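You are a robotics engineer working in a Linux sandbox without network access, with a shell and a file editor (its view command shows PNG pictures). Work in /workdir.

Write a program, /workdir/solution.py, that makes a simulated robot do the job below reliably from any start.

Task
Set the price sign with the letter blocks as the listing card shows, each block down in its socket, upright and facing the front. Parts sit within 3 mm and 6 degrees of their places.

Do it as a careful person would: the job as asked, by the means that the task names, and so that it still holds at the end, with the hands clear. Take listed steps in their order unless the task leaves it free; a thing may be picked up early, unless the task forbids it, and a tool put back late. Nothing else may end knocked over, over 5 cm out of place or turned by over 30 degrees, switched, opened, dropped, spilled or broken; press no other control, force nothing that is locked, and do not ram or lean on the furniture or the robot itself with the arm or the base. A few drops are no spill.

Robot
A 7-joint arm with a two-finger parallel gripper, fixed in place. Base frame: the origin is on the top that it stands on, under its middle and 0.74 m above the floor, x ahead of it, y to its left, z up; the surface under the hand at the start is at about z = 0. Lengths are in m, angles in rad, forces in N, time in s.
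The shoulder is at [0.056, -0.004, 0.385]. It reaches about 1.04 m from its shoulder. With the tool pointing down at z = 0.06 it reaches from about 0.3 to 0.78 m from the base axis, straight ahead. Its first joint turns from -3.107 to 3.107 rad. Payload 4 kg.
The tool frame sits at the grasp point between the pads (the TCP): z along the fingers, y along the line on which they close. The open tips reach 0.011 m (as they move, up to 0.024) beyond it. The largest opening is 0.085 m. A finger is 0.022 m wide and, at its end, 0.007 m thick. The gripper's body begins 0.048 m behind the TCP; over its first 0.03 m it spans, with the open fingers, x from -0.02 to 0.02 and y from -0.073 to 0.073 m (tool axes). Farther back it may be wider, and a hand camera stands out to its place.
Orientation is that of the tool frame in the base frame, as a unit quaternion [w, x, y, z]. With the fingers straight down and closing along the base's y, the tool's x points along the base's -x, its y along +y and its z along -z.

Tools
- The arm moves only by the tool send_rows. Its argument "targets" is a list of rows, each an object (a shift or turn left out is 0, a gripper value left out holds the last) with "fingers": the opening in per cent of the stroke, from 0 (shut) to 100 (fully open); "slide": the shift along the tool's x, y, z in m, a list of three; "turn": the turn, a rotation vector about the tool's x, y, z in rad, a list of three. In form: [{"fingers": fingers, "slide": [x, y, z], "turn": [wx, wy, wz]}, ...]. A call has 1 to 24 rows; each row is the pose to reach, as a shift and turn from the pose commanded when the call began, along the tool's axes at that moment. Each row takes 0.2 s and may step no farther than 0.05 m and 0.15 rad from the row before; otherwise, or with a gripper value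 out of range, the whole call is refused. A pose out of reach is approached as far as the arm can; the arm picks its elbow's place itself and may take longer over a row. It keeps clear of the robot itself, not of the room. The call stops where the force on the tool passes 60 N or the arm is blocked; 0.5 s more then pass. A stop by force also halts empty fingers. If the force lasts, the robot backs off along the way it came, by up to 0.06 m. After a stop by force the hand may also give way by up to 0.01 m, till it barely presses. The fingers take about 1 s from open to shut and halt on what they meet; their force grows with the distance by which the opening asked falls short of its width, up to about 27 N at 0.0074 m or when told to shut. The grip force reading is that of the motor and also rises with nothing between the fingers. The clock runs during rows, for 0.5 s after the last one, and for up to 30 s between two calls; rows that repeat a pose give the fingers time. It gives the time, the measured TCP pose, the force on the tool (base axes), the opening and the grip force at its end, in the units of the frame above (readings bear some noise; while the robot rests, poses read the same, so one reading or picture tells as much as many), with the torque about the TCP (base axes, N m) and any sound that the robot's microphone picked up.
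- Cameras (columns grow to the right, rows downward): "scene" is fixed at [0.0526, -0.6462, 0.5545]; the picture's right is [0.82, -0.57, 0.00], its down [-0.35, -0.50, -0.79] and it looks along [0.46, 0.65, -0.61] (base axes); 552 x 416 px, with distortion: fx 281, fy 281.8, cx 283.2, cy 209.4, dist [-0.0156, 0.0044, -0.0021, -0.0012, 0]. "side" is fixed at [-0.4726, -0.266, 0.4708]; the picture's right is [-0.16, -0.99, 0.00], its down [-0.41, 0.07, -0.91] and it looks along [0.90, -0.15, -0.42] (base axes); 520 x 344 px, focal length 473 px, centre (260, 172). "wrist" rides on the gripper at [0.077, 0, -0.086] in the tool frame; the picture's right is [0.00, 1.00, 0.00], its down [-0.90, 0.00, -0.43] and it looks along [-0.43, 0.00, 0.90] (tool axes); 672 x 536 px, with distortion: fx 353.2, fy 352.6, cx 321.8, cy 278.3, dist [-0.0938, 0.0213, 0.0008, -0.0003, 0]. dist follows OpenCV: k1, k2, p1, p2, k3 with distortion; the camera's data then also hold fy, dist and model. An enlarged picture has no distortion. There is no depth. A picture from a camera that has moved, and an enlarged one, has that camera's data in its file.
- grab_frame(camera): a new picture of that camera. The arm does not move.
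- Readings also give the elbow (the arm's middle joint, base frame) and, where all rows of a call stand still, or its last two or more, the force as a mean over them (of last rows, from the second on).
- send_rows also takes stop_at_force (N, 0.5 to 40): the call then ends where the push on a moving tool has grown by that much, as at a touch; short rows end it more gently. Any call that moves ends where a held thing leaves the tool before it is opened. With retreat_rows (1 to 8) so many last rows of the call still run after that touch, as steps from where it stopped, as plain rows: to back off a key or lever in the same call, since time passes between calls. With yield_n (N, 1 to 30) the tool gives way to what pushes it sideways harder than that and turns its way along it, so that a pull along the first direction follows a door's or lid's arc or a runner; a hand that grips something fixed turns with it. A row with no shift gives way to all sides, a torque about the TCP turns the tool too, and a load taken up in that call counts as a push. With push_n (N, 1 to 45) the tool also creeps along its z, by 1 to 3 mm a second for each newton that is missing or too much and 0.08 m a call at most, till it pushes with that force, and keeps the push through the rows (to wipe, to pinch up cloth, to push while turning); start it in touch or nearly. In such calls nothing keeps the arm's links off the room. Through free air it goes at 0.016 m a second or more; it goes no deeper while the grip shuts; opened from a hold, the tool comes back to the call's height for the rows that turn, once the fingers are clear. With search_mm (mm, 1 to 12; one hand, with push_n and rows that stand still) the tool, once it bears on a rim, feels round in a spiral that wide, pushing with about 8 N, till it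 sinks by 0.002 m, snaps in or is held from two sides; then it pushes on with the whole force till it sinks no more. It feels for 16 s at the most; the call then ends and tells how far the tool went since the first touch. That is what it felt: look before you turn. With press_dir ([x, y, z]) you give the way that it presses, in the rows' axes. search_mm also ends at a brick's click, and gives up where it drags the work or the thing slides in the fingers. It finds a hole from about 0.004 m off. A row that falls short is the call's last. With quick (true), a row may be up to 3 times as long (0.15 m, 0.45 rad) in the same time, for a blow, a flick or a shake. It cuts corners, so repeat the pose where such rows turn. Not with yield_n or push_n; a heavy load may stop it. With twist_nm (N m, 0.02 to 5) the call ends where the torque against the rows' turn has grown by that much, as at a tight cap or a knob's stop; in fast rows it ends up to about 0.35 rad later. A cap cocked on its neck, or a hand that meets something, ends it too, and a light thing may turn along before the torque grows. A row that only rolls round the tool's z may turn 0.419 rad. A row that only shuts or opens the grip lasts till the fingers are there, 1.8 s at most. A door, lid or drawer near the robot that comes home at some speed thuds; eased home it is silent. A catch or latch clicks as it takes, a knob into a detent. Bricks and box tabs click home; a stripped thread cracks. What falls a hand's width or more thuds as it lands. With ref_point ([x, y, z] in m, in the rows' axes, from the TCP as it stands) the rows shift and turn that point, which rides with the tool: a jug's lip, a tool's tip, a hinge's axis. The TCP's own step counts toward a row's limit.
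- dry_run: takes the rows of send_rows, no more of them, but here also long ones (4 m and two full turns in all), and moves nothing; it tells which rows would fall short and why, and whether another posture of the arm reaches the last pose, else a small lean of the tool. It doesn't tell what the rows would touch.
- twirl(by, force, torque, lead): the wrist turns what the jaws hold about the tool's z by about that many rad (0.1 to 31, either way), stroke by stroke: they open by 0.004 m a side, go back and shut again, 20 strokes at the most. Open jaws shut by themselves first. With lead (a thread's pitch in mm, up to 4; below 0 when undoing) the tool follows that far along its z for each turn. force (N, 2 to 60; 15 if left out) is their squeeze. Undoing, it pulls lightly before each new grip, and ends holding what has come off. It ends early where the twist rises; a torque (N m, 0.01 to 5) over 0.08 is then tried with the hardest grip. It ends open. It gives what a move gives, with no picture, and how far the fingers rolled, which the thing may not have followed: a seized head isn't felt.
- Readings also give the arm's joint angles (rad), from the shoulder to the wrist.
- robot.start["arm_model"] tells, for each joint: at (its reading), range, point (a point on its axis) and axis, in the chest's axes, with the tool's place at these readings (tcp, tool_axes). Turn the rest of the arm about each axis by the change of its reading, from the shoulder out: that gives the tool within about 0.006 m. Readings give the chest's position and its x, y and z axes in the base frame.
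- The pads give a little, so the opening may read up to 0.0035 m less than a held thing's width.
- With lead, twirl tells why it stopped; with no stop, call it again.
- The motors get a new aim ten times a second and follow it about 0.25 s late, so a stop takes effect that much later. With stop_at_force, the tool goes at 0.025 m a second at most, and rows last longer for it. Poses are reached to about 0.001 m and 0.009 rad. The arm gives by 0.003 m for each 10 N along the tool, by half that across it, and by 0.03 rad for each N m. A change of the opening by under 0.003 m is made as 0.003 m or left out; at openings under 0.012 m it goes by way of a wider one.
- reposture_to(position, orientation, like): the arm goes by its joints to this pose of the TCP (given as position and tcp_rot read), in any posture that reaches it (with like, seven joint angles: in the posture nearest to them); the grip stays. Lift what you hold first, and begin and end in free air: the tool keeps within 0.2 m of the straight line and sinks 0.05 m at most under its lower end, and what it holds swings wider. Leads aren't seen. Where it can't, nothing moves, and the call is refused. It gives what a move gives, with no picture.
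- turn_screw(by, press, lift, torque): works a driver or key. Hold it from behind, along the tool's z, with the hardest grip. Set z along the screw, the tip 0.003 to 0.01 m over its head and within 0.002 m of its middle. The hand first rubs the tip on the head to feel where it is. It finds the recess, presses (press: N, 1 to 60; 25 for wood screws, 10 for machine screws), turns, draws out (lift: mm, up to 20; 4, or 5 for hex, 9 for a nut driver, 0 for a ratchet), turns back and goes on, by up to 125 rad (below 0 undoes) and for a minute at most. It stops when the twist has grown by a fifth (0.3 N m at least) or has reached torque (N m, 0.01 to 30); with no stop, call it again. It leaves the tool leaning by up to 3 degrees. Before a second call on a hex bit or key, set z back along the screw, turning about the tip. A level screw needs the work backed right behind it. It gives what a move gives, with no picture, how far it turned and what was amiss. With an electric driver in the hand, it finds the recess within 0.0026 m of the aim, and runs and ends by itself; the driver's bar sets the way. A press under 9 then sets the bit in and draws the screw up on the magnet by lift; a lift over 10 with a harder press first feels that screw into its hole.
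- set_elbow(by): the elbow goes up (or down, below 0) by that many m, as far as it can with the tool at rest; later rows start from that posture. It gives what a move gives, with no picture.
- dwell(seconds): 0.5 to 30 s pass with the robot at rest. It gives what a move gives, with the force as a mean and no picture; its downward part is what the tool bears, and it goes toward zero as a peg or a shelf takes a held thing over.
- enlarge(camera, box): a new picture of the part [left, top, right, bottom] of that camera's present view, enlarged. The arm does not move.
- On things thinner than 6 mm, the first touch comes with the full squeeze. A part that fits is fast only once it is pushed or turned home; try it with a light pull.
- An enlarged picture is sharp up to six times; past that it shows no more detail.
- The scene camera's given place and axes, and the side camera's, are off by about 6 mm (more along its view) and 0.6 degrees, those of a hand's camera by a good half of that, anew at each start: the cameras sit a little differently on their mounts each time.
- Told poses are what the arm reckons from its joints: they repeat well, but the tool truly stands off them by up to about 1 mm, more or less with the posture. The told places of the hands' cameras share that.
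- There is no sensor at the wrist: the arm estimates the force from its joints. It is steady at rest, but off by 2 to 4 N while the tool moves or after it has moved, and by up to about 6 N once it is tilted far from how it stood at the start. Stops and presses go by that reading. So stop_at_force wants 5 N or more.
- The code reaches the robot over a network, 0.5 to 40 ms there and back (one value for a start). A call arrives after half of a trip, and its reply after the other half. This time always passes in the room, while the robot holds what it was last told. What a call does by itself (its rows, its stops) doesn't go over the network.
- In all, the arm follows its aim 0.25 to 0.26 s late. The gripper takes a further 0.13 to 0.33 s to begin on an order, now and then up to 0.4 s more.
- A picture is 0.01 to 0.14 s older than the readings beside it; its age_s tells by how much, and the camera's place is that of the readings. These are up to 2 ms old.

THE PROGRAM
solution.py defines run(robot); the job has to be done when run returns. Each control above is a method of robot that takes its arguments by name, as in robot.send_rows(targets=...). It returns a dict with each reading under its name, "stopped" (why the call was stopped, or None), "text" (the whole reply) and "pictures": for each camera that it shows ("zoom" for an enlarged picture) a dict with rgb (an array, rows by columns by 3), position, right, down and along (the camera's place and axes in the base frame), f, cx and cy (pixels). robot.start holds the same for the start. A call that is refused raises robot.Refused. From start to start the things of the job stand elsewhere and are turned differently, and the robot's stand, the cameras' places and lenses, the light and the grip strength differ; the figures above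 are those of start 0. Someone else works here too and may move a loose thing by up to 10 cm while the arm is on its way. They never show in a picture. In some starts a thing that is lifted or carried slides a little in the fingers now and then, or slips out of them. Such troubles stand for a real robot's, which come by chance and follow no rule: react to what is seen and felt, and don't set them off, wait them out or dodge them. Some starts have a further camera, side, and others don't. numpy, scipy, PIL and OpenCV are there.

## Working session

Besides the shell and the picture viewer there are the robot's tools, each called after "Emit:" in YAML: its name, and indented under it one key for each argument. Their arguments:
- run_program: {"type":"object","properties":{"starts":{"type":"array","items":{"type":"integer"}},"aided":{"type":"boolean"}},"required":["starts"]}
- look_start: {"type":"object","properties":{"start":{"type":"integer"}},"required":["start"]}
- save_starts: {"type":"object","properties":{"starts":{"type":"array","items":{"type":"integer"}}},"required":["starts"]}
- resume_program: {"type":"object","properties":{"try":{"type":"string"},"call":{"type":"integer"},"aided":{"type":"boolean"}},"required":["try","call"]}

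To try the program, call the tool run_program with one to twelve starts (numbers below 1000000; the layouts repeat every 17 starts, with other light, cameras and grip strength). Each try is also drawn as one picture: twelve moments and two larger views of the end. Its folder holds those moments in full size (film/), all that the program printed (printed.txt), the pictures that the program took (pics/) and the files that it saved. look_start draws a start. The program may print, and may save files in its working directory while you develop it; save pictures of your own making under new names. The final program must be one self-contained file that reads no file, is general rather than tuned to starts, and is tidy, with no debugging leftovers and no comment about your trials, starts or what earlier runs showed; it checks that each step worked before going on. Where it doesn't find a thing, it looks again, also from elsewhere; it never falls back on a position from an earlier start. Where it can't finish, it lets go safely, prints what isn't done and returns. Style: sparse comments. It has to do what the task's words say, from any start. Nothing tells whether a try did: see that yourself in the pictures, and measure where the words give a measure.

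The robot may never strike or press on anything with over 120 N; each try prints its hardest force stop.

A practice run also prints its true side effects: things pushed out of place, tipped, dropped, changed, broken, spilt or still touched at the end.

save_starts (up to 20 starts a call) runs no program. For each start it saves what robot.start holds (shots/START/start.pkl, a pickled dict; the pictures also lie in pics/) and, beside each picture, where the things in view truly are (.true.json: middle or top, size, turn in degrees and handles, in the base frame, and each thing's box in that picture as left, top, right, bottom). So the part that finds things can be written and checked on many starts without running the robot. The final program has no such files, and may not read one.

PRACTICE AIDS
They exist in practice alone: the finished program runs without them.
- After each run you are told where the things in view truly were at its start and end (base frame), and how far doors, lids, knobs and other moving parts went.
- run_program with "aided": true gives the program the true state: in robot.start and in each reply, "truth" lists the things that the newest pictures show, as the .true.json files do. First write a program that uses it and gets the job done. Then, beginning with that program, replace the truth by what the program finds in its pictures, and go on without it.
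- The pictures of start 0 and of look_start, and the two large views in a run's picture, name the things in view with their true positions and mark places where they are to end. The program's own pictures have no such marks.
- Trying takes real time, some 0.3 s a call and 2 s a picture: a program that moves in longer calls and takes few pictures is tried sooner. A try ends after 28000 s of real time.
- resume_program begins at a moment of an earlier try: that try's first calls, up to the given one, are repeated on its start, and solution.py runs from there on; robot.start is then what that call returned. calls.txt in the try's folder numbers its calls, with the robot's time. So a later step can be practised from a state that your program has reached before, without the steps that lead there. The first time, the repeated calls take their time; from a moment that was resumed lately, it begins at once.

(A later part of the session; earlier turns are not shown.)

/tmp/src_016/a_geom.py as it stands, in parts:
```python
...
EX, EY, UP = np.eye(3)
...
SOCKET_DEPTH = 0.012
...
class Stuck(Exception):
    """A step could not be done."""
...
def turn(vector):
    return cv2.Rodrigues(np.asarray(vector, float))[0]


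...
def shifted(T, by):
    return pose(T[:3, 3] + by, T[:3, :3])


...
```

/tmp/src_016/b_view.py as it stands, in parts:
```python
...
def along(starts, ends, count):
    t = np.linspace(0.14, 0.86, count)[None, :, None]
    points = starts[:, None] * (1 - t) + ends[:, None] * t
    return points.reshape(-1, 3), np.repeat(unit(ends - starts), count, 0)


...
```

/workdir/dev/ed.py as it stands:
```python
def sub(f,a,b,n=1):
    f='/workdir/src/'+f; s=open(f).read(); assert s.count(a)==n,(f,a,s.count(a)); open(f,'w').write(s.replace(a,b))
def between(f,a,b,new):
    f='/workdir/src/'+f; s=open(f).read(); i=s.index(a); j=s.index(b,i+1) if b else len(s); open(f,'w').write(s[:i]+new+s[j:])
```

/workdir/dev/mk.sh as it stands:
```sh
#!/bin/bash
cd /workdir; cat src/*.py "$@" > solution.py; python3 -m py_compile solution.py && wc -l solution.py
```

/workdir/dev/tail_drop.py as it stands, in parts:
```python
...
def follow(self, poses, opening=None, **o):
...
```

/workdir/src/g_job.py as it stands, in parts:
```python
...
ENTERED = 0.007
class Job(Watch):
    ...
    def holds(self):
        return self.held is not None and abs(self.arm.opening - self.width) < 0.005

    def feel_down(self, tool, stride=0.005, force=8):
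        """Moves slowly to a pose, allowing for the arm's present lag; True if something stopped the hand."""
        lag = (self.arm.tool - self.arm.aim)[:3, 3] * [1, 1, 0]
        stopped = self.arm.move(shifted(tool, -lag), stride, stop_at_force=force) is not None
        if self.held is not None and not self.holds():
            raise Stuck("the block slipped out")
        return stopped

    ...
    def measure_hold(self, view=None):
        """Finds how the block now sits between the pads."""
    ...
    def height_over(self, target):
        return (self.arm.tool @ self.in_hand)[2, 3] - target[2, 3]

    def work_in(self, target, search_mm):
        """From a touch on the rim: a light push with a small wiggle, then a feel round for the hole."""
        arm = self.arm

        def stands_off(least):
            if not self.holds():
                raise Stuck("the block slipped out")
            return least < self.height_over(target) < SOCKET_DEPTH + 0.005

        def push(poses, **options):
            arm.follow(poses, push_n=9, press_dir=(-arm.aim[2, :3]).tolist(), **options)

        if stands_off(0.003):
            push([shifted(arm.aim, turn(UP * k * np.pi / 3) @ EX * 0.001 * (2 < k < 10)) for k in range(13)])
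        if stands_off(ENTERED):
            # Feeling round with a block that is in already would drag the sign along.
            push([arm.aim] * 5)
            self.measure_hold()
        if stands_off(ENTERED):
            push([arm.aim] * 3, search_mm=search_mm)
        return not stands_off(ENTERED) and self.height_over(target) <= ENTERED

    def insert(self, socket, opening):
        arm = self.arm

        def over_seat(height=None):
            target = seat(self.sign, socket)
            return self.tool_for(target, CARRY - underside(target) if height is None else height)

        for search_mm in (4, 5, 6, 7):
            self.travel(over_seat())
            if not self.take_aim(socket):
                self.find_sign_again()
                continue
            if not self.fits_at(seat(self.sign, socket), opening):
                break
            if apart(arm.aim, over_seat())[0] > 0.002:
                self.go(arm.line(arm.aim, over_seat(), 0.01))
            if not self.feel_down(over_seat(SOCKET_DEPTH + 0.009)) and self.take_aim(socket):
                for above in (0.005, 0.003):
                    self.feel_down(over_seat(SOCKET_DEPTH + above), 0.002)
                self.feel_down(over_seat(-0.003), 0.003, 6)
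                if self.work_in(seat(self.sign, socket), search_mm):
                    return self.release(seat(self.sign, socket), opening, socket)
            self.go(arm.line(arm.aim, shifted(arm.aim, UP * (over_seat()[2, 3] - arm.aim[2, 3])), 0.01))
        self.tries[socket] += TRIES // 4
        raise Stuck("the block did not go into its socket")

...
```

```bash
cd /workdir && cat src/a_geom.py src/c_arm.py src/e_plan.py
```

```text
"""Sets the price sign: reads the listing card, finds the letter blocks and seats each in its socket."""
import copy
import functools
import itertools
from collections import Counter, namedtuple

import cv2
import numpy as np
from scipy.spatial.transform import Rotation

EX, EY, UP = np.eye(3)

# Part sizes in m. Blocks and sign have x to the right, y to the back and z up.
BLOCK = np.array([0.012, 0.012, 0.019])
BLOCK_ROUNDING = 0.0012
BOARD_TOP = 0.008
SIGN = np.array([0.105, 0.068])
ROW_Y = {"back": 0.034, "front": -0.034}
ROW_TOP = {"back": 0.044, "front": 0.022}
PITCH = 0.030
RIM = 0.01265
SOCKET_DEPTH = 0.012
SOCKETS = [("back", c) for c in range(6)] + [("front", c) for c in (0, 1, 3, 4, 5)]
CARD = np.array([0.42, 0.305])
CARD_LEAN = np.radians(30)
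CELL_PITCH = 0.0642
CELL_UP = {"back": 0.1815, "front": 0.061}

STROKE = 0.085
CAMERA = np.array([0.077, 0.0, -0.086])
FINGERS_DOWN = np.diag([1.0, -1.0, -1.0])


class Stuck(Exception):
    """A step could not be done."""


# ---------------------------------------------------------------- geometry

def norm(v):
    return np.linalg.norm(v, axis=-1)


def unit(v):
    return v / np.maximum(norm(v), 1e-12)[..., None]


def wrap(angle):
    return (angle + np.pi) % (2 * np.pi) - np.pi


def turn(vector):
    return cv2.Rodrigues(np.asarray(vector, float))[0]


def turn_vector(R):
    return Rotation.from_matrix(R).as_rotvec()


def pose(p=(0, 0, 0), R=None):
    T = np.eye(4)
    T[:3, 3] = p
    if R is not None:
        T[:3, :3] = R
    return T


def inv(T):
    return pose(-T[:3, :3].T @ T[:3, 3], T[:3, :3].T)


def carry(T, points):
    return np.asarray(points) @ T[:3, :3].T + T[:3, 3]


def shifted(T, by):
    return pose(T[:3, 3] + by, T[:3, :3])


def apart(A, B):
    return norm(A[:3, 3] - B[:3, 3]), norm(turn_vector(A[:3, :3].T @ B[:3, :3]))


def upright(T):
    return T[2, 2] > 0.99


def heading(T):
    return np.arctan2(T[1, 0], T[0, 0])


def box(centre, half, R=None):
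    """A set of boxes is an array of rows: centre, half sizes, axes."""
    return np.concatenate([centre, half, (np.eye(3) if R is None else R).ravel()])[None]


def span(x, y, z):
    ends = np.array([x, y, z], float)
    return box(ends.mean(1), np.abs(ends[:, 1] - ends[:, 0]) / 2)


def drum(x, y, radius, z, n=4):
    half = [radius, radius * np.tan(np.pi / 2 / n), abs(z[1] - z[0]) / 2]
    return joined(box([x, y, np.mean(z)], half, turn(UP * np.pi * k / n)) for k in range(n))


def joined(sets):
    return np.concatenate([np.zeros((0, 15)), *sets])


def placed(boxes, T):
    axes = T[:3, :3] @ boxes[:, 6:].reshape(-1, 3, 3)
    return np.hstack([carry(T, boxes[:, :3]), boxes[:, 3:6], axes.reshape(-1, 9)])


def block_box(T):
    return box(T[:3, 3], BLOCK, T[:3, :3])


def corners(T, half):
    return carry(T, np.array(list(itertools.product((-1, 1), repeat=3))) * half)


def underside(T):
    return T[2, 3] - np.abs(T[2, :3]) @ BLOCK


def clearance(a, b, most=0.02):
    """Least gap between two sets of boxes by separating axes; below 0 they overlap."""
    Ra, Rb = a[:, 6:].reshape(-1, 3, 3), b[:, 6:].reshape(-1, 3, 3)
    local = np.einsum("nmi,mik->nmk", a[:, None, :3] - b[None, :, :3], Rb)
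    rough = norm(np.maximum(np.abs(local) - b[None, :, 3:6], 0)) - norm(a[:, 3:6])[:, None]
    i, j = np.nonzero(rough < most)
    if not len(i):
        return most
    A, B = Ra[i].transpose(0, 2, 1), Rb[j].transpose(0, 2, 1)
    axes = unit(np.concatenate([A, B, np.cross(A[:, :, None], B[:, None]).reshape(-1, 9, 3)], 1))
    gaps = (np.abs(axes @ (a[i, :3] - b[j, :3])[:, :, None])
            - np.abs(axes @ Ra[i]) @ a[i, 3:6, None] - np.abs(axes @ Rb[j]) @ b[j, 3:6, None])[..., 0]
    gaps[norm(axes) < 0.5] = -np.inf
    return min(most, gaps.max(1).min())


def hidden(eye, points, boxes, grow=0.0):
    """Which points lie behind or inside one of the boxes."""
    R, half = boxes[:, 6:].reshape(-1, 3, 3), boxes[:, 3:6] + grow
    origin = np.einsum("mi,mik->mk", eye - boxes[:, :3], R)
    way = np.einsum("ni,mik->nmk", points - eye, R) + 1e-12
    t0, t1 = (-half - origin) / way, (half - origin) / way
    enter, leave = np.minimum(t0, t1).max(2), np.maximum(t0, t1).min(2)
    return ((enter < leave) & (enter > 0) & (enter < 1)).any(1)


def tip_reach(opening):
    return np.sqrt(0.0572 ** 2 - (opening / 2 - 0.0055) ** 2) - 0.0326


HAND_BODY = joined([
    span((-0.02, 0.02), (-0.03, 0.03), (-0.048, -0.07)),
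    span((-0.02, 0.02), (-0.055, 0.055), (-0.062, -0.103)),
    drum(0, 0, 0.04, (-0.103, -0.33)),
    span((-0.056, -0.03), (-0.014, 0.014), (-0.084, -0.123)),
    span((0.03, 0.079), (-0.049, 0.049), (-0.139, -0.169)),
    span((0.035, 0.07), (-0.006, 0.006), (-0.103, -0.128)),
    box([0.082, 0, -0.1], [0.013, 0.015, 0.013], turn(EY * -0.445))])

STAND = joined([
    span((-0.087, 0.121), (-0.128, 0.216), (0.064, 0.101)),
    drum(0, 0, 0.115, (0, 0.064), 8),
    drum(0.06, 0, 0.05, (0.1, 0.45)),
    drum(-0.05, 0.17, 0.045, (0.1, 1.0))])


@functools.lru_cache(maxsize=64)
def hand_boxes(opening):
    h, tip = opening / 2, tip_reach(opening)
    low, high = np.array([0, h + 0.023, tip - 0.049]), np.array([0, 0.061, tip - 0.097])
    link = high - low
    finger = joined([
        span((-0.011, 0.011), (h, h + 0.007), (tip - 0.04, tip)),
        span((-0.008, 0.008), (h + 0.007, h + 0.0135), (tip - 0.04, tip - 0.006)),
        span((-0.014, 0.014), (h, h + 0.018), (tip - 0.056, tip - 0.038)),
        box((low + high) / 2, [0.015, 0.007, norm(link) / 2 + 0.007],
            turn(EX * np.arctan2(link[1], -link[2]))),
        span((-0.02, 0.02), (h - 0.012, h + 0.012), (tip - 0.057, -0.07))])
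    return joined([HAND_BODY, finger, placed(finger, pose(R=turn(UP * np.pi)))])


NOTHING = joined([])
SIGN_BOXES = joined([span((-SIGN[0], SIGN[0]), (0, SIGN[1]), (0, ROW_TOP["back"])),
                     span((-SIGN[0], SIGN[0]), (-SIGN[1], 0), (0, ROW_TOP["front"]))])


def socket_mouth(socket):
    row, column = socket
    return np.array([(column - 2.5) * PITCH, ROW_Y[row], ROW_TOP[row]])


def seat(sign, socket):
    return sign @ pose(socket_mouth(socket) + UP * (BLOCK[2] - SOCKET_DEPTH))


# ---------------------------------------------------------------- the arm

def tool_turn(yaw, tilt):
    return turn(tilt) @ turn(UP * yaw) @ FINGERS_DOWN


def yaw_and_tilt(R):
    axis = np.cross(-UP, R[:, 2])
    tilt = unit(axis) * np.arctan2(norm(axis), -R[2, 2])
    return heading(turn(-tilt) @ R), tilt


def percent(opening):
    return float(np.clip(100 * opening / STROKE, 0, 100))


class Arm:
    def __init__(self, robot):
        self.robot = robot
        self.state = robot.start
        self.aim = self.tool
        model = robot.start["arm_model"]
        joints = np.array(model["point"]) + robot.start["chest position"]
        self.shoulder = np.array([joints[0, 0], joints[0, 1], joints[1, 2]])
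        self.wrist_back = norm(np.array(model["tcp"]) - model["point"][5])
        self.upper, self.fore = norm(joints[3] - joints[1]), norm(joints[5] - joints[3])
        self.nearest = abs(self.upper + self.fore * np.exp(1j * model["range"][3][1]))

    @property
    def tool(self):
        w, x, y, z = self.state["tcp_rot"]
        return pose(self.state["position"], Rotation.from_quat([x, y, z, w]).as_matrix())

    @property
    def opening(self):
        return float(np.clip(self.state["opening"], 0, STROKE))

    def bearing(self, point):
        return np.arctan2(*(point - self.shoulder)[1::-1])

    def wrist(self, T):
        return T[:3, 3] - T[:3, 2] * self.wrist_back - self.shoulder

    def roll(self, T):
        """The hand's turn from the middle of its last joint, where the camera is on the far side."""
        return wrap(yaw_and_tilt(T[:3, :3])[0] - self.bearing(self.shoulder + self.wrist(T)))

    def bend(self, T):
        """The hand's angle inward from the line of the forearm. Near zero the wrist may flip over."""
        out = self.wrist(T)
        cosine = (out @ out + self.fore ** 2 - self.upper ** 2) / (2 * norm(out) * self.fore)
        forearm = np.arctan2(out[2], norm(out[:2])) - np.arccos(np.clip(cosine, -1, 1))
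        return forearm - np.arctan2(T[2, 2], T[:2, 2] @ unit(out[:2]))

    def slack(self, T):
        """How far the wrist is from the inner or outer end of its reach."""
        distance = norm(self.wrist(T))
        return min(distance - self.nearest, self.upper + self.fore - distance)

    def reaches(self, T):
        return self.slack(T) > 0.012 and abs(self.roll(T)) < 2.5

    def into_reach(self, T):
        for _ in range(20):
            if self.slack(T) > 0.01:
                break
            out = self.wrist(T)
            T = shifted(T, unit(out * [1, 1, 0]) * (0.005 if norm(out) < self.nearest + 0.1 else -0.005))
        return T

    def twisted(self):
        joints = self.state["joint angles"]
        return max(abs(joints[2]), abs(joints[4]) - 0.3) > 0.9

    def line(self, A, B, stride=0.04, ease=True):
        """Poses from A to B that never roll the hand through the end of its last joint."""
        (yaw_a, tilt_a), (yaw_b, tilt_b) = yaw_and_tilt(A[:3, :3]), yaw_and_tilt(B[:3, :3])
        swing = wrap(yaw_b - yaw_a)
        if abs(swing) > 1:
            rolled = self.roll(B) - self.roll(A)
            swing = rolled + wrap(swing - rolled)
        length = max(norm(B[:3, 3] - A[:3, 3]) / stride, (abs(swing) + norm(tilt_b - tilt_a)) / 0.135)
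        count = max(1, int(np.ceil(length)))
        steps = np.ones(count)
        if ease and length > 1:
            steps = np.concatenate([[0.5], np.ones(max(count - 1, 1)), [0.5]])
        return [pose(A[:3, 3] + (B[:3, 3] - A[:3, 3]) * t,
                     tool_turn(yaw_a + swing * t, tilt_a + (tilt_b - tilt_a) * t))
                for t in np.cumsum(steps) / steps.sum()]

    def rows(self, poses):
        rows, last = [], np.zeros(3)
        for T in poses:
            step = inv(self.aim) @ T
            short = turn_vector(step[:3, :3])
            last = min((short, short - 2 * np.pi * unit(short)), key=lambda v: norm(v - last))
            rows.append({"slide": step[:3, 3].tolist(), "turn": last.tolist()})
        return rows

    def can_follow(self, *ways):
        poses = [way[k] for way in ways for k in np.unique(np.linspace(len(way) - 1, 0, 24 // len(ways)).astype(int))]
        try:
            return "fall short" not in self.robot.dry_run(targets=self.rows(poses))["text"]
        except self.robot.Refused:
            return True

    def follow(self, poses, opening=None, **options):
        """Runs through the poses; gives why the arm stopped, or None."""
        poses = [T for A, B in itertools.pairwise([self.aim, *poses])
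                 for T in ([B] if np.less(apart(A, B), (0.048, 0.145)).all() else self.line(A, B, ease=False))]
        for first in range(0, len(poses), 20):
            part = poses[first:first + 20]
            rows = self.rows(part)
            if opening is not None:
                rows = [dict(row, fingers=percent(opening)) for row in rows]
            self.state = self.robot.send_rows(targets=rows, **options)
            self.aim = part[-1]
            distance, angle = apart(self.tool, self.aim)
            if self.state["stopped"] or "push_n" in options or distance > 0.004 or angle > 0.03:
                self.aim = self.tool
            if self.state["stopped"] or distance > 0.008 or angle > 0.06:
                return self.state["stopped"] or "fell short"
        return None

    def move(self, T, stride=0.04, **options):
        return self.follow(self.line(self.aim, T, stride) + [T], **options)

    def grip(self, opening):
        self.follow([self.aim], opening)

    def unwind(self):
        """Turns the camera outward and brings the joints to the middle of their ranges."""
        bearing = self.bearing(self.aim[:3, 3])
        x, y, z, w = Rotation.from_matrix(tool_turn(bearing, np.zeros(3))).as_quat()
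        self.state = self.robot.reposture_to(position=self.aim[:3, 3].tolist(), orientation=[w, x, y, z],
                                             like=[bearing, 0.4, 0, 1.7, 0, 1.0, 0])
        self.aim = self.tool


# ---------------------------------------------------------------- choosing a grasp

HOVER = 0.065
CARRY = 0.085
MARGIN = 0.006
MOST_TILT = 1.15

Grasp = namedtuple("Grasp", "pose width cost")
Pass = namedtuple("Pass", "cost tool opening")
Plan = namedtuple("Plan", "cost grasp pick lift target put")


def all_grasps():
    """Tool poses in a block's frame, leaning about the line on which the fingers close."""
    closings = [(turn(UP * k * np.pi / 2), 0.024, (0.01, 0.003, -0.008)) for k in range(4)]
    closings += [(turn(EX * k * np.pi / 2), 0.038, (0,)) for k in (-1, 1)]
    for (base, width, heights), lean in itertools.product(closings, np.arange(-24, 24) * np.pi / 24):
        R = base @ turn(EY * lean) @ FINGERS_DOWN
        for height, (depth, cost) in itertools.product(heights, ((0.008, 0), (0.004, 0.2), (0, 0.5))):
            yield Grasp(pose(UP * height + R[:, 2] * (depth - tip_reach(width)), R), width, cost + (width > 0.03))


GRASPS = list(all_grasps())
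GRASP_WAYS = np.array([grasp.pose[:3, 2] for grasp in GRASPS])
GRASP_COSTS = np.array([grasp.cost for grasp in GRASPS])


def tilts(T):
    return np.arccos(np.clip(-GRASP_WAYS @ T[2, :3], -1, 1))


def backed_off(tool, distance=HOVER):
    return shifted(tool, -tool[:3, 2] * distance)


def tightness(gap):
    return 3 * max(1 - gap / MARGIN, 0) ** 2 if gap > 0.001 else np.inf


def sweep_gap(boxes, tool, way, obstacles):
    steps = np.append(np.arange(0, norm(way), 0.012), norm(way))
    return clearance(joined(placed(boxes, shifted(tool, unit(way) * s)) for s in steps), obstacles, MARGIN)


def strain(arm, *tools):
    if not all(arm.reaches(T) for T in tools):
        return np.inf
    return max(30 * max(0.03 - arm.slack(T), 0) + 0.05 * arm.roll(T) ** 2 + 2 * max(0.1 - arm.bend(T), 0) for T in tools)


def open_pass(arm, T, grasp, obstacles, plays):
    """The open hand's way to or from a block, along the fingers."""
    tool = T @ grasp.pose
    cost = strain(arm, tool, backed_off(tool))
    if cost == np.inf:
        return Pass(cost, tool, 0)
    shut = clearance(placed(hand_boxes(grasp.width), tool), obstacles, MARGIN)
    options = []
    for k, play in enumerate(plays):
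        gap = min(shut, sweep_gap(hand_boxes(grasp.width + play), tool, -tool[:3, 2] * HOVER, obstacles))
        options.append(Pass(cost + 0.3 * k + tightness(gap), tool, grasp.width + play))
        if gap >= shut:
            break
    return min(options, key=lambda p: p.cost)


def loaded_way(arm, T, grasp, obstacles, straight):
    """The cost and the shift that take a gripped block up to the carrying height."""
    tool, rise = T @ grasp.pose, max(CARRY - underside(T), 0.02)
    touching = clearance(block_box(T), obstacles, MARGIN)
    options = []
    for k, slant in enumerate((0,) if straight else (0, 0.5, 1)):
        way = UP * (1 - slant) - tool[:3, 2] * slant
        way = way * rise / way[2]
        cost = strain(arm, shifted(tool, way)) + 0.05 * k
        if cost < np.inf and (slant == 0 or sweep_gap(block_box(T), pose(way / 4), way * 0.75, obstacles)
                              > min(touching + 0.004, 0.004)):
            cost += tightness(sweep_gap(hand_boxes(grasp.width), tool, way, obstacles))
            options.append((cost, way))
    return min(options, key=lambda o: o[0], default=(np.inf, None))


def best_plan(arm, block, start, targets, obstacles, to_socket):
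    """The best way to take a block from a pose to one of the (pose, cost) targets, or None."""
    shunned, seated = (block.shunned, block.socket) if start is block.T else ([], None)
    here = tilts(start)
    options = []
    for k, (target, extra) in enumerate(targets):
        there = tilts(target)
        rough = GRASP_COSTS + here + 1.5 * there + extra
        options += [(rough[g], g, k) for g in np.nonzero((here < MOST_TILT) & (there < (0.65 if to_socket else 0.95)))[0]]

    @functools.cache
    def take(g):
        if (to_socket and GRASPS[g].width > 0.03) or any(apart(start @ GRASPS[g].pose, T)[1] < 0.2 for T in shunned):
            return np.inf, None, None
        pick = open_pass(arm, start, GRASPS[g], obstacles, (0.016, 0.009))
        cost, way = loaded_way(arm, start, GRASPS[g], obstacles, seated) if pick.cost < np.inf else (0, None)
        return pick.cost + cost, pick, way

    best = None
    for rough, g, k in sorted(options):
        if best and rough >= best.cost:
            break
        grasp, target = GRASPS[g], targets[k][0]
        cost, pick, lift = take(g)
        if rough + cost < (best.cost if best else np.inf):
            put = open_pass(arm, target, grasp, obstacles, (0.009,))
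            if put.cost < np.inf:
                cost += rough + put.cost + loaded_way(arm, target, grasp, obstacles, True)[0]
                if cost < (best.cost if best else np.inf):
                    best = Plan(cost, grasp, pick, lift, target, put)
    return best


def resting_poses(spot, yaw):
    """Ways to set a block down on a spot, as (pose, whether it stands)."""
    turns = [np.eye(3)] + [LYING @ turn(UP * k * np.pi / 2) for k in range(4)]
    for R, k in itertools.product(turns, range(8)):
        T = pose(spot, turn(UP * (yaw + k * np.pi / 4)) @ R)
        yield shifted(T, UP * (spot[2] - underside(T))), upright(T)
```

```bash
cd /workdir && cat src/d_eyes.py src/f_watch.py
```

```text
# ---------------------------------------------------------------- the robot in its room

TABLE = span((-2, 2), (-2, 2), (-0.2, 0))
GAZE = unit(np.array([-0.18, 0.0, 1.0]))


class Room:
    """What is known of the table, and safe ways to move and look over it."""

    def __init__(self, robot):
        self.robot = robot
        self.arm = Arm(robot)
        self.mount = np.eye(4)
        self.lens = robot.start["pictures"]["wrist"]
        self.lens_in_tool = inv(self.arm.tool) @ View(self.lens).told
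        self.sign = None
        self.card = NOTHING
        self.boards = NOTHING
        self.blocks = []
        self.held = None
        self.in_hand = None

    def block_boxes(self, *but):
        return joined(block_box(b.T) for b in self.blocks if b not in but)

    def solids(self, *but):
        sign = NOTHING if self.sign is None else placed(SIGN_BOXES, self.sign)
        return joined([STAND, sign, self.block_boxes(*but)])

    def obstacles(self, *but):
        return joined([TABLE, self.card, self.boards, self.solids(*but)])

    def load(self, opening=None):
        hand = hand_boxes(round(self.arm.opening if opening is None else opening, 3))
        return hand if self.held is None else joined([hand, block_box(self.in_hand)])

    def route(self, goal, opening=None):
        """The lowest clear way to a pose, or None."""
        arm, obstacles = self.arm, self.obstacles()
        load = self.load() if opening is None else joined([self.load(), self.load(opening)])
        ends = [(T, clearance(placed(load, T), obstacles)) for T in (arm.aim, goal)]

        def clear(T):
            least = min(gap - 0.001 + 0.2 * norm((T - end)[:2, 3]) for end, gap in ends)
            return clearance(placed(load, arm.into_reach(T)), obstacles) >= min(least, 0.012)

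        if ends[1][1] < 0.001:
            return None
        for height in (0, 0.12, 0.14, 0.17, 0.21, 0.26, 0.32, 0.4):
            tops = [arm.into_reach(shifted(T, UP * (height - T[2, 3]))) if T[2, 3] < height - 0.005 else T
                    for T in (arm.aim, goal)]
            legs = [(A, B) for A, B in itertools.pairwise([arm.aim, *tops, goal]) if A is not B]
            if all(clear(T) for A, B in legs for T in arm.line(A, B, 0.015, ease=False)):
                stride = 0.04 if self.held is None else 0.03
                return [arm.into_reach(T) for A, B in legs for T in arm.line(A, B, stride)] + [goal]
        return None

    def go(self, way, opening=None):
        why = self.arm.follow(way, opening)
        if why:
            raise Stuck(f"the arm stopped on its way ({why})")

    def travel(self, goal, opening=None):
        way = self.route(goal, opening)
        if way is None:
            raise Stuck("no clear way for the hand")
        self.go(way, opening)

    def view_from(self, tool):
        view = View(dict(self.lens, rgb=self.lens["rgb"][:1, :1]), self.mount, placed(self.load(), tool))
        view.told, view.size = tool @ self.lens_in_tool, np.array(self.lens["rgb"].shape[1::-1])
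        return view

    def snap(self, points=None):
        """A picture from the hand, enlarged to those points."""
        frame = self.view_from(self.arm.tool)
        low, high = np.zeros(2), frame.size
        if points is not None:
            at = frame.project(points)
            low, high = np.maximum(at.min(0) - 6, low), np.minimum(at.max(0) + 6, high)
        if points is None or (high - low).min() < 40:
            picture = self.robot.grab_frame(camera="wrist")["pictures"]["wrist"]
        else:
            picture = self.robot.enlarge(camera="wrist", box=[int(v) for v in (*low, *high)])["pictures"]["zoom"]
        return View(picture, self.mount, frame.hand)

    def straighten(self):
        """Brings the elbow back on top where it has wandered to the side."""
        arm = self.arm
        if arm.twisted():
            arm.state = self.robot.set_elbow(by=0.3)
            arm.aim = arm.tool
        if arm.twisted() and self.held is None:
            spot = carry(self.sign, [0, -0.1, 0.35])
            self.travel(arm.into_reach(pose(spot, tool_turn(arm.bearing(spot) + arm.roll(arm.aim) / 2, np.zeros(3)))))
            arm.unwind()

    def go_look(self, target, distance, side=UP, yaw=None, but=None, leeway=2):
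        """Takes the camera to where it sees the target from about that side. False if there is no such place."""
        self.straighten()
        arm, options = self.arm, []
        yaws = arm.bearing(target) + np.arange(-6, 7) * np.pi / 8 if yaw is None else yaw + np.array([0, -0.3, 0.3])
        for turned, lean, far in itertools.product(yaws, np.arange(-0.45, 0.95, 0.15), (1, 1.2, 1.5)):
            R = turn(UP * turned) @ turn(EY * lean) @ FINGERS_DOWN
            T = pose(target - R @ (GAZE * distance * far + CAMERA), R)
            aside = norm(-R @ GAZE - unit(side))
            if arm.reaches(T) and arm.slack(T) > 0.02 and aside < leeway:
                cost = (3 * aside + 2 * (far - 1) + 0.3 * abs(lean) + 5 * max(0.25 - arm.bend(T), 0)
                        + 0.15 * abs(arm.roll(T) - arm.roll(arm.aim)) + 0.1 * abs(arm.roll(T)))
                options.append((cost + (0 if yaw is None else abs(turned - yaw)), T))
        obstacles, load = joined([self.obstacles(), placed(TABLE, pose(UP * 0.05))]), self.load()
        for _, T in sorted(options, key=lambda o: o[0]):
            if (clearance(placed(load, T), obstacles, 0.04) > 0.03
                    and self.view_from(T).sees(target[None], self.solids(but))[0]):
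                way = self.route(T)
                if way and arm.can_follow(way):
                    self.go(way + [T])
                    return True
        return False


# ---------------------------------------------------------------- keeping track of things

class Watch(Room):
    """Finds the sign, the card and the blocks, and follows them when they move."""

    def __init__(self, robot):
        super().__init__(robot)
        self.glyphs = {}
        self.homes = {}
        self.last_seen = {}
        self.unsearched = {}

    def toward(self, x, y):
        """A side to look from, in the sign's axes."""
        return self.sign[:3, :3] @ np.array([x, y, 1.0])

    def on_sign(self, block):
        return (np.abs(carry(inv(self.sign), block.T[:3, 3])[:2]) < SIGN).all()

    def occupant(self, socket):
        return next((b for b in self.blocks if b.socket == socket), None)

    def goal(self, key):
        return self.homes[key] if key in self.homes else seat(self.sign, key)

    def is_set(self, key):
        block = self.block_for(key) if key in self.homes else self.occupant(key)
        if block is None or not block.sure or not block.shows(key):
            return False
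        distance, angle = apart(block.T, self.goal(key))
        return distance < 0.04 and angle < 0.4 and upright(block.T)

    def block_for(self, key):
        free = [b for b in self.blocks if b.shows(key) and (b.socket in (None, key) or not self.is_set(b.socket))]
        return max(free, key=lambda b: b.scores[key], default=None)

    def note_spares(self):
        """Remembers the blocks that the sign doesn't need, to set them up again should one be knocked."""
        known = [self.block_for(key) for key in self.glyphs]
        for block in self.blocks:
            glyph = block not in known and upright(block.T) and not self.on_sign(block) and block.label(LABELS[0])[1]
            if glyph:
                key = ("spare", len(self.homes))
                self.glyphs[key], self.homes[key], self.last_seen[key] = glyph, block.T, block.T[:3, 3]
                block.scores, block.sure = {key: 1.0}, True

    def drop_phantoms(self):
        """With every block accounted for, a nameless one on the sign was a trick of the light."""
        known = [self.block_for(key) for key in self.glyphs]
        if self.homes and None not in known:
            self.blocks = [b for b in self.blocks if b in known or not self.on_sign(b)]

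    def sign_model(self):
        return sign_edges([b.socket for b in self.blocks if b.socket])

    def move_sign(self, T):
        for block in filter(self.on_sign, self.blocks):
            block.T = T @ inv(self.sign) @ block.T
        self.sign = T

    def swung_to(self, point):
        """The hand at that point with its last joint as it is."""
        arm = self.arm
        return arm.into_reach(pose(point, turn(UP * (arm.bearing(point) - arm.bearing(arm.aim[:3, 3]))) @ arm.aim[:3, :3]))

    def rough_sign(self):
        """Where the sign may be: by the pictures from where the hand is, then with the hand swung to either side."""
        arm = self.arm
        ahead = arm.aim[:3, 3]
        for camera in sorted(self.robot.start["pictures"], key=("scene", "wrist", "side").index):
            yield from wooden_places(View(self.robot.grab_frame(camera=camera)["pictures"][camera]), ahead)
        for swing in (0, -0.5, 0.5):
            spot = arm.shoulder * [1, 1, 0] + turn(UP * (arm.bearing(ahead) + swing)) @ [0.3, 0, 0.42]
            arm.follow(arm.line(arm.aim, self.swung_to(spot)))
            yield from wooden_places(self.snap(), spot)

    def sight_in(self):
        """Looks at the sign from three sides to learn how the hand's camera truly sits."""
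        model, views, seen = sign_edges(), [], []
        self.card = placed(span((-1, 1), (0.18, 1), (0, 2)), self.sign)
        for yaw, back in ((np.pi / 2, 0.15), (0, 0), (-np.pi / 2, -0.5)):
            if self.go_look(self.sign[:3, 3] + UP * 0.045, 0.23, self.toward(0, back), heading(self.sign) + yaw):
                view = self.snap(corners(shifted(self.sign, UP * 0.022), [0.125, 0.09, 0.022]))
                T = sign_near(view, model, [self.sign])
                if T is not None:
                    views.append(view)
                    seen.append(T)
        if len(views) < 2:
            return False
        self.sign = calibrate(views, seen, model, self.sign, self.mount)
        return all(fit([view], model, self.sign, [0.001], NOTHING)[1] > 0.75 for view in views)

    def find_sign(self):
        arm = self.arm
        arm.follow(arm.line(arm.aim, shifted(arm.aim, UP * (0.37 - arm.aim[2, 3]))), STROKE)
        for place in self.rough_sign():
            if 0.25 < norm(place[:2, 3]) < 0.8:
                arm.follow(arm.line(arm.aim, self.swung_to(place[:3, 3] + UP * 0.35)))
                arm.unwind()
                for _ in range(3):
                    self.mount[:] = np.eye(4)
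                    self.sign = spot_sign(self.snap(), place[:3, 3], sign_edges())
                    if self.sign is None:
                        break
                    if self.sight_in():
                        return
                    self.go_look(self.sign[:3, 3] + UP * 0.045, 0.38)
        raise Stuck("the sign was not found")

    def find_sign_again(self):
        self.go(self.arm.line(self.arm.aim, self.arm.into_reach(shifted(self.arm.aim, UP * 0.06))))
        for distance, x, y in ((0.36, 0, 0), (0.42, 0, -0.4), (0.42, 0.3, 0), (0.42, -0.3, 0)):
            if self.go_look(self.sign[:3, 3] + UP * 0.045, distance, self.toward(x, y)):
                found = spot_sign(self.snap(), self.sign[:3, 3], self.sign_model())
                if found is not None:
                    return self.move_sign(found)
        raise Stuck("the sign was not found again")

    def sign_stayed(self, view):
        """Refines the sign's pose where the view shows enough of it; False if it isn't there."""
        model, blockers = self.sign_model(), joined(block_box(b.T) for b in self.blocks if not b.socket)
        level = shifted(self.sign, -UP * self.sign[2, 3])
        T, share, count = fit([view], model, level, (0.003, 0.0015, 0.001), blockers, NEARLY_STILL)
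        if count < 40:
            return True
        if share < 0.8:
            far = fit([view], model, level, (0.01, 0.006, 0.003, 0.0015, 0.001), blockers)
            T, share, _ = far if far[1] > share + 0.1 else (T, share, count)
        if share > 0.62:
            self.move_sign(T)
        return share > 0.62

    def read_listing(self):
        for x, distance in ((0, 0.45), (0, 0.55), (-0.15, 0.5), (0.15, 0.5)):
            if self.go_look(carry(self.sign, [x, 0.26, 0.11]), distance, self.toward(0, -1.25),
                            heading(self.sign) - np.pi / 2):
                card = find_card(self.snap(), self.sign @ pose(EY * 0.2))
                if card is not None:
                    cells = np.concatenate([corners(card @ cell(s), [0.04, 0.05, 0]) for s in SOCKETS])
                    glyphs = read_card(self.snap(cells), card)
                    if glyphs:
                        self.glyphs, self.card = glyphs, card_boxes(card)
                        return
        raise Stuck("the listing card could not be read")

    def survey(self):
        """Finds the boards from high up and looks over each, from above and from the front."""
        self.go_look(self.sign[:3, 3] + UP * 0.045, 0.45, self.toward(0, -0.2), heading(self.sign) - np.pi / 2)
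        found = patches(self.snap(), is_green, self.sign[:3, 3] + UP * BOARD_TOP, 0.6, 0.003)
        self.boards = joined(box(T[:3, 3], [*(half + 0.003), BOARD_TOP], T[:3, :3]) for area, T, half in found if area > 0.008)
        for board, side in itertools.product(self.boards, (UP, self.toward(0, -0.5))):
            self.look_over(board[:3], side)

    def look_over(self, place, side=UP):
        target = np.array([*place[:2], 0.048])
        return self.observe(target, 0.12) if self.go_look(target, 0.26, side) else None

    def observe(self, centre, half):
        """Brings what is known round a place up to date with a new picture."""
        view = self.snap(corners(pose([*centre[:2], 0.04]), [half, half, 0.04]))
        at_sign = norm((centre - self.sign[:3, 3])[:2]) < 0.13
        if at_sign and not self.sign_stayed(view):
            self.find_sign_again()
            raise Stuck("the sign has been moved")

        def off_centre(T):
            return norm((T[:3, 3] - centre)[:2])

        doubtful = []
        for block in [b for b in self.blocks if off_centre(b.T) < 1.42 * half and (at_sign or not b.socket)]:
            T, share = fit_block(view, block.T, self.solids(block), (0.003, 0.002, 0.001)[bool(block.socket):])
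            if share is None:
                continue
            still = apart(T, block.T)[0] < 0.0025 + 0.02 * off_centre(block.T)
            if share < CLEARLY or (block.socket and not still):
                self.blocks.remove(block)
                if share > HARDLY and still and (block.scores or len(block.sights) > 1):
                    doubtful.append(block)
            elif not block.socket:
                block.T = T
        self.blocks += [b for b in doubtful if b.socket]
        for socket in SOCKETS:
            T = seat(self.sign, socket)
            if at_sign and off_centre(T) < 1.42 * half and clearance(block_box(T), self.block_boxes()) > -0.002:
                found = block_at(view, T, self.solids())
                if found is not None and apart(found, T)[0] < 0.002:
                    self.blocks.append(Block(T, socket))
        self.blocks += [Block(T) for T in spot_blocks(view, centre, half, self.sign, joined([self.solids(), self.card]))]
        self.blocks += [b for b in doubtful if not b.socket and clearance(block_box(b.T), self.block_boxes()) > -0.002]
        for block in [b for b in self.blocks if off_centre(b.T) < 1.42 * half]:
            if not block.sure:
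                block.read(view, self.solids(block), self.glyphs)
            self.last_seen.update({key: block.T[:3, 3] for key in self.glyphs if block.shows(key)})
        return view

    def examine(self, block, key):
        """Looks at a block from its corners until its way round is clear, or that it isn't the one sought."""
        block.examined.add(key)
        level = max(block.T[:3, :3].T, key=lambda axis: norm(axis[:2]))
        sides = [turn(UP * (k + 0.5) * np.pi / 2) @ level + UP * 1.1 for k in range(4)]
        sides.sort(key=lambda side: -side @ self.toward(0, -1))
        for side in (sides[k] for k in (0, 3, 1, 2)):
            if block.sure or block not in self.blocks or block.scores.get(key, 1) < 0.8:
                return
            if self.go_look(block.T[:3, 3], 0.22, side, but=block, leeway=0.55):
                self.observe(block.T[:3, 3], 0.06)

    def comb(self, place, thorough):
        """Looks at a place from three sides and keeps the new blocks that all views agree on, however they lean."""
        known = list(self.blocks)
        views = [self.look_over(place)]
        if not thorough and all(b in known for b in self.blocks):
            return
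        views += [self.look_over(place, self.toward(x, -0.3)) for x in (0.6, -0.6)]
        views = [view for view in views if view]
        self.blocks = [b for b in self.blocks if b in known or agreement(views, b.T, self.solids(b))[0] > CLEARLY]
        for _ in range(2 * (len(views) > 1)):
            T = leaning_block(views, place, 0.11, self.solids(), joined([STAND, self.card, self.block_boxes()]))
            if T is None:
                break
            block = Block(T)
            for view in views:
                block.read(view, self.solids(), self.glyphs)
            self.blocks.append(block)

    def search(self, key):
        """Looks ever farther from where a block was last seen, going on where it was interrupted."""
        start = self.last_seen.get(key, self.sign[:3, 3])
        tiles = [carry(self.sign, [x, y, 0]) for x in np.arange(-3, 4) * 0.16 for y in (-0.2, -0.04, 0.12)]
        tiles.sort(key=lambda p: norm((p - start)[:2]))
        looks = self.unsearched.setdefault(key, [(start, True), *((p, False) for p in tiles[:6]), *((p, True) for p in tiles)])
        while looks and not self.block_for(key):
            self.comb(*looks.pop(0))
            for block in sorted(self.blocks, key=lambda b: norm(b.T[:3, 3] - start)):
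                if not self.block_for(key) and key not in block.examined:
                    self.examine(block, key)
            for block in self.blocks:
                # A fallen block that hides its glyphs is taken for the lost one until it has been moved and read.
                if not (self.block_for(key) or upright(block.T) or any(map(block.shows, self.glyphs))):
                    block.scores = {key: 1.0}
        del self.unsearched[key]
        return self.block_for(key) is not None

    def free_spot(self):
        """A bare place on the table before the sign."""
        spots = [carry(self.sign, [x, y, 0]) * [1, 1, 0] for y in (-0.14, -0.17, -0.2)
                 for x in (0, -0.04, 0.04, -0.08, 0.08, -0.12, 0.12)]
        things = joined([self.card, self.boards, self.solids()])
        spots = [(p, gap) for p in spots if (gap := clearance(box(p, [0.02, 0.02, 0.1]), things, 0.05)) > 0.02]
        for x in (0, 0.4, -0.4):
            if spots and self.go_look(carry(self.sign, [0, -0.17, 0.045]), 0.28, self.toward(x, 0)):
                view = self.snap()
                costs = [roughness(view, p, 0.04) + 3 * (0.05 - gap) + 0.002 * k for k, (p, gap) in enumerate(spots)]
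                if min(costs) < 0.3:
                    return spots[np.argmin(costs)][0]
        raise Stuck("no free place to set a block down")
```

```bash
cd /workdir && cat dev/tail.py
```

```text
# ---- development harness
import pickle, time, traceback
LOG = open('log.txt', 'w')
TXT = dict(zip(SOCKETS, 'JACKETXS$18'))
CLK = [0.0, 0, None]
def log(*a): print('%6.1f #%d' % (CLK[0], CLK[1]), *a, file=LOG, flush=True)
def mm(v): return np.round(np.asarray(v) * 1000, 1).tolist()
TXT.update({('spare', k): 'abcdefghijklm'[k] for k in range(13)})
def bname(b): return ''.join(TXT[s] for s in TXT if b.shows(s)) or '?'
class Spy:
    def __init__(s, r): s.r = r; s.Refused = r.Refused; s.start = r.start
    def __getattr__(s, k):
        def f(**kw):
            try: r = getattr(s.r, k)(**kw)
            except s.r.Refused as e: log('REFUSED', k, str(e)[:200]); raise
            CLK[1] += 1; CLK[0] = r.get('clock', CLK[0])
            if r.get('truth') and r.get('pictures'): CLK[2] = r['truth']
            if k == 'dry_run':
                if 'fall short' in r['text']: log('DRY', r['text'][:260].replace('\n', ' '))
                return r
            if r.get('stopped'): log('STOP', r['stopped'].replace('stopped in row ', '').replace('the force on the tool changed by as much as was asked', 'touch').split(';')[0], 'F', r.get('wrist_force'), mm(r['position']))
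            for l in r['text'].split('\n'):
                if 'hardest' in l or 'sound' in l or 'heard' in l: log('TEXT', l[:150])
            if 'push_n' in kw: log('PUSH', kw.get('search_mm'), mm(r['position']), r.get('wrist_force'))
            q = r.get('joint angles')
            if q and (abs(q[2]) > 1.45 or abs(q[6]) > 2.9 or abs(q[4]) > 2): log('JOINTS', q)
            return r
        return f
def traced(cls, name, before=None, after=None):
    f = getattr(cls, name)
    def g(self, *a, **k):
        if before: log(name, before(self, *a, **k))
        try: r = f(self, *a, **k)
        except Stuck as e:
            if name in ('step', 'inspect', 'survey', 'put_aside'): log('STUCK', name, e)
            raise
        if after: log(name, '->', after(self, r, *a, **k))
        return r
    setattr(cls, name, g)
def true_near(p):
    if not CLK[2]: return None
    return min((t for t in CLK[2] if t['name'].endswith('block')), key=lambda t: norm(p - t['centre']), default=None)
def keep(job, name, view, **kw):
    pickle.dump(dict(pic=view.picture, mount=job.mount.copy(), hand=view.hand, tool=job.arm.tool, sign=job.sign, truth=CLK[2], glyphs=job.glyphs,
                     blocks=[b.T for b in job.blocks], **kw), open(f'{CLK[1]:03d}_{name}.pkl', 'wb'))
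_obs = Watch.observe
def observe(self, centre, half):
    old = list(self.blocks); oldT = [b.T for b in old]
    v = _obs(self, centre, half)
    gone = [b for b in old if b not in self.blocks]; new = [b for b in self.blocks if b not in old]
    if gone or new:
        log('observe', mm(centre), 'gone', [(bname(b), mm(b.T[:3, 3])) for b in gone], 'new',
            ' '.join('%s%s%s(%.0f,%.0f,%.0f)%.2f' % (bname(b), '' if b.sure else '~', '' if abs(b.T[2, 2]) > .9 else '_', *b.T[:3, 3] * 1e3, max(b.scores.values(), default=0)) for b in new))
    if gone or new or half > 0.1: keep(self, 'obs', v, centre=centre, half=half, before=oldT)
    return v
Watch.observe = observe
_mh = Job.measure_hold
def measure_hold(self, view=None):
    view = view or self.snap(corners(self.arm.tool @ self.in_hand, BLOCK + 0.012))
    old = self.in_hand; _mh(self, view); d = self.in_hand[:3, 3] - old[:3, 3]
    rot = turn_vector(self.in_hand[:3, :3] @ old[:3, :3].T); T = self.arm.tool @ self.in_hand; t = true_near(T[:3, 3])
    log('  hold d', mm(d), 'rot', mm(rot), 'SAME' if self.in_hand is old else '', '' if t is None else ('err', mm((T[:3, 3] - t['centre']) @ self.arm.tool[:3, :3]), t['tilt'], 'true', mm(carry(inv(self.arm.tool), t['centre']))))
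    if self.in_hand is old or norm(d) > 0.002 or norm(rot) > 0.05: keep(self, 'hold', view, held=old, found=self.in_hand, gp=self.glyph_print)
Job.measure_hold = measure_hold
_ex = Watch.examine
def examine(self, b, k):
    n = CLK[1]; was = bname(b); _ex(self, b, k)
    if CLK[1] > n: log('examine', TXT[k], was, mm(b.T[:3, 3]), '->', bname(b), b.sure, round(max(b.scores.values(), default=0), 2), b in self.blocks)
Watch.examine = examine
_fb = fit_block
def fit_block(view, T, blockers, reaches=(0.002, 0.001), freedom=LEVEL):
    if freedom is NEARLY_STILL and KEEP: keep(JOB[0], 'pre', view, T=T, blockers=blockers)
    return _fb(view, T, blockers, reaches, freedom)
KEEP = False
_tp = take_print
JOB = [None]
def take_print(view, T):
    t = true_near(T[:3, 3]); tool = JOB[0].arm.tool
    if t is not None: log('  pre', mm(carry(inv(tool), T[:3, 3])), 'true', mm(carry(inv(tool), t['centre'])), 'up', mm(tool[2, :3]))
    return _tp(view, T)
_ji = Job.__init__
def ji(self, robot): JOB[0] = self; _ji(self, robot)
Job.__init__ = ji
_ss = Watch.sign_stayed
def sign_stayed(self, view):
    old = self.sign
    if KEEP and self.held is not None: keep(self, 'aim', view, filled=[b.socket for b in self.blocks if b.socket], held=self.in_hand)
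    r = _ss(self, view)
    if not r or apart(old, self.sign)[0] > 0.0012: log('  sign', r, mm(self.sign[:3, 3] - old[:3, 3]), mm(heading(self.sign) - heading(old)))
    if not r: keep(self, 'sign', view)
    return r
Watch.sign_stayed = sign_stayed
traced(Job, 'step'); traced(Job, 'survey'); traced(Job, 'inspect', lambda s: ''); traced(Job, 'put_aside', lambda s: '')
traced(Watch, 'find_sign', None, lambda s, r: (mm(s.sign[:3, 3]), round(np.degrees(heading(s.sign)), 1), mm(s.mount[:3, 3])))
traced(Watch, 'find_sign_again', lambda s: '', lambda s, r: (mm(s.sign[:3, 3]), round(np.degrees(heading(s.sign)), 1)))
traced(Watch, 'search', lambda s, k: TXT[k], lambda s, r, k: r)
traced(Watch, 'examine', None, None)
traced(Watch, 'note_spares', None, lambda s, r: [(TXT[k], np.round(T[:2, 3] * 1e3).tolist()) for k, T in s.homes.items()])
traced(Watch, 'free_spot', None, lambda s, r: mm(r))
traced(Job, 'pick', lambda s, b, p: '%s %s c%.2f tilt %.0f>%.0f roll %.0f>%.0f w%.0f' % (bname(b), 'to %s %s' % (np.round(p.target[:3, 3] * 1e3).astype(int).tolist(), 'up' if upright(p.target) else 'LYING'), p.cost, np.degrees(np.arccos(-p.pick.tool[2, 2])), np.degrees(np.arccos(-p.put.tool[2, 2])), np.degrees(s.arm.roll(p.pick.tool)), np.degrees(s.arm.roll(p.put.tool)), p.grasp.width * 1e3))
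traced(Job, 'release', lambda s, T, o, k=None: 'off %s' % mm(((s.arm.tool @ s.in_hand)[:3, 3] - T[:3, 3]) @ s.sign[:3, :3]))
_run = run
def run(robot):
    t = time.time()
    try: _run(Spy(robot))
    except Exception: log(traceback.format_exc()); raise
    finally: log('END real %.0f' % (time.time() - t))
LIMIT = [1700]
_st = Job.step
def step(self, keys):
    if CLK[0] > LIMIT[0]: log('TIME LIMIT'); self.tries.update({k: 99 for k in keys}); return
    return _st(self, keys)
Job.step = step
_lb = leaning_block
def leaning_block(views, centre, half, solids, explained):
    T = _lb(views, centre, half, solids, explained)
    if T is not None:
        t = true_near(T[:3, 3]); log('  leaning', mm(T[:3, 3]), 'tilt', round(np.degrees(np.arccos(abs(T[2, 2])))), t and (t['name'], mm(T[:3, 3] - t['centre']), t['tilt']))
    return T
traced(Watch, 'comb', lambda s, p, t: (np.round(p[:2] * 1e3).tolist(), t))
_hi = Job.hindrances
def hindrances(self, b):
    for k in _hi(self, b): log('hindrance', TXT[k]); yield k
Job.hindrances = hindrances
```

```bash
cd /workdir && PYTHONPATH=dev python3 - <<'E'
from ed import *
between('g_job.py','    def work_in(self','    def insert(self','''    def work_in(self, target, search_mm):
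        """From a touch on the rim: a light push with a small wiggle, then a feel round for the hole."""
        arm, highest = self.arm, SOCKET_DEPTH + 0.005

        def height():
            self.check_hold()
            return self.height_over(target)

        def push(poses, **options):
            arm.follow(poses, push_n=9, press_dir=(-arm.aim[2, :3]).tolist(), **options)

        if 0.003 < height() < highest:
            push([shifted(arm.aim, turn(UP * k * np.pi / 3) @ EX * 0.001 * (2 < k < 10)) for k in range(13)])
        if ENTERED < height() < highest:
            # Feeling round with a block that is in already would drag the sign along.
            push([arm.aim] * 5)
            self.measure_hold()
        if ENTERED < height() < highest:
            push([arm.aim] * 3, search_mm=search_mm)
        return height() <= ENTERED

''')
sub('g_job.py','''    def feel_down(self''','''    def check_hold(self):
        if self.held is not None and not self.holds():
            raise Stuck("the block slipped out")

    def feel_down(self''')
sub('g_job.py','''        if self.held is not None and not self.holds():
            raise Stuck("the block slipped out")
        return stopped''','''        self.check_hold()
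        return stopped''')
E
sed -n 1,75p src/g_job.py | head -40; grep -n "def insert" src/g_job.py; cat dev/ed.py; dev/mk.sh dev/tail.py dev/tail_drop.py
```

```text
# ---------------------------------------------------------------- the job

TRIES = 18
ENTERED = 0.007


class Job(Watch):
    def __init__(self, robot):
        super().__init__(robot)
        self.tries = Counter()
        self.setbacks = Counter()
        self.falls = []
        self.width = 0.0
        self.glyph_print = None

    def holds(self):
        return self.held is not None and abs(self.arm.opening - self.width) < 0.005

    def check_hold(self):
        if self.held is not None and not self.holds():
            raise Stuck("the block slipped out")

    def feel_down(self, tool, stride=0.005, force=8):
        """Moves slowly to a pose, allowing for the arm's present lag; True if something stopped the hand."""
        lag = (self.arm.tool - self.arm.aim)[:3, 3] * [1, 1, 0]
        stopped = self.arm.move(shifted(tool, -lag), stride, stop_at_force=force) is not None
        self.check_hold()
        return stopped

    def pick(self, block, plan):
        arm, grasp = self.arm, plan.grasp
        self.travel(backed_off(plan.pick.tool), plan.pick.opening)
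        self.observe(block.T[:3, 3], 0.06)
        tool = block.T @ grasp.pose
        distance, angle = apart(tool, plan.pick.tool)
        if block not in self.blocks or distance > 0.006 or angle > 0.15:
            raise Stuck("the block is no longer where it was")
        if sweep_gap(self.load(plan.pick.opening), tool, -tool[:3, 2] * HOVER, self.obstacles(block)) < 0:
            raise Stuck("something is in the fingers' way")
        self.go(arm.line(arm.aim, backed_off(tool, 0.03), 0.02))
111:    def insert(self, socket, opening):
def sub(f,a,b,n=1):
    f='/workdir/src/'+f; s=open(f).read(); assert s.count(a)==n,(f,a,s.count(a)); open(f,'w').write(s.replace(a,b))
def between(f,a,b,new):
    f='/workdir/src/'+f; s=open(f).read(); i=s.index(a); j=s.index(b,i+1) if b else len(s); open(f,'w').write(s[:i]+new+s[j:])
2035 solution.py
```

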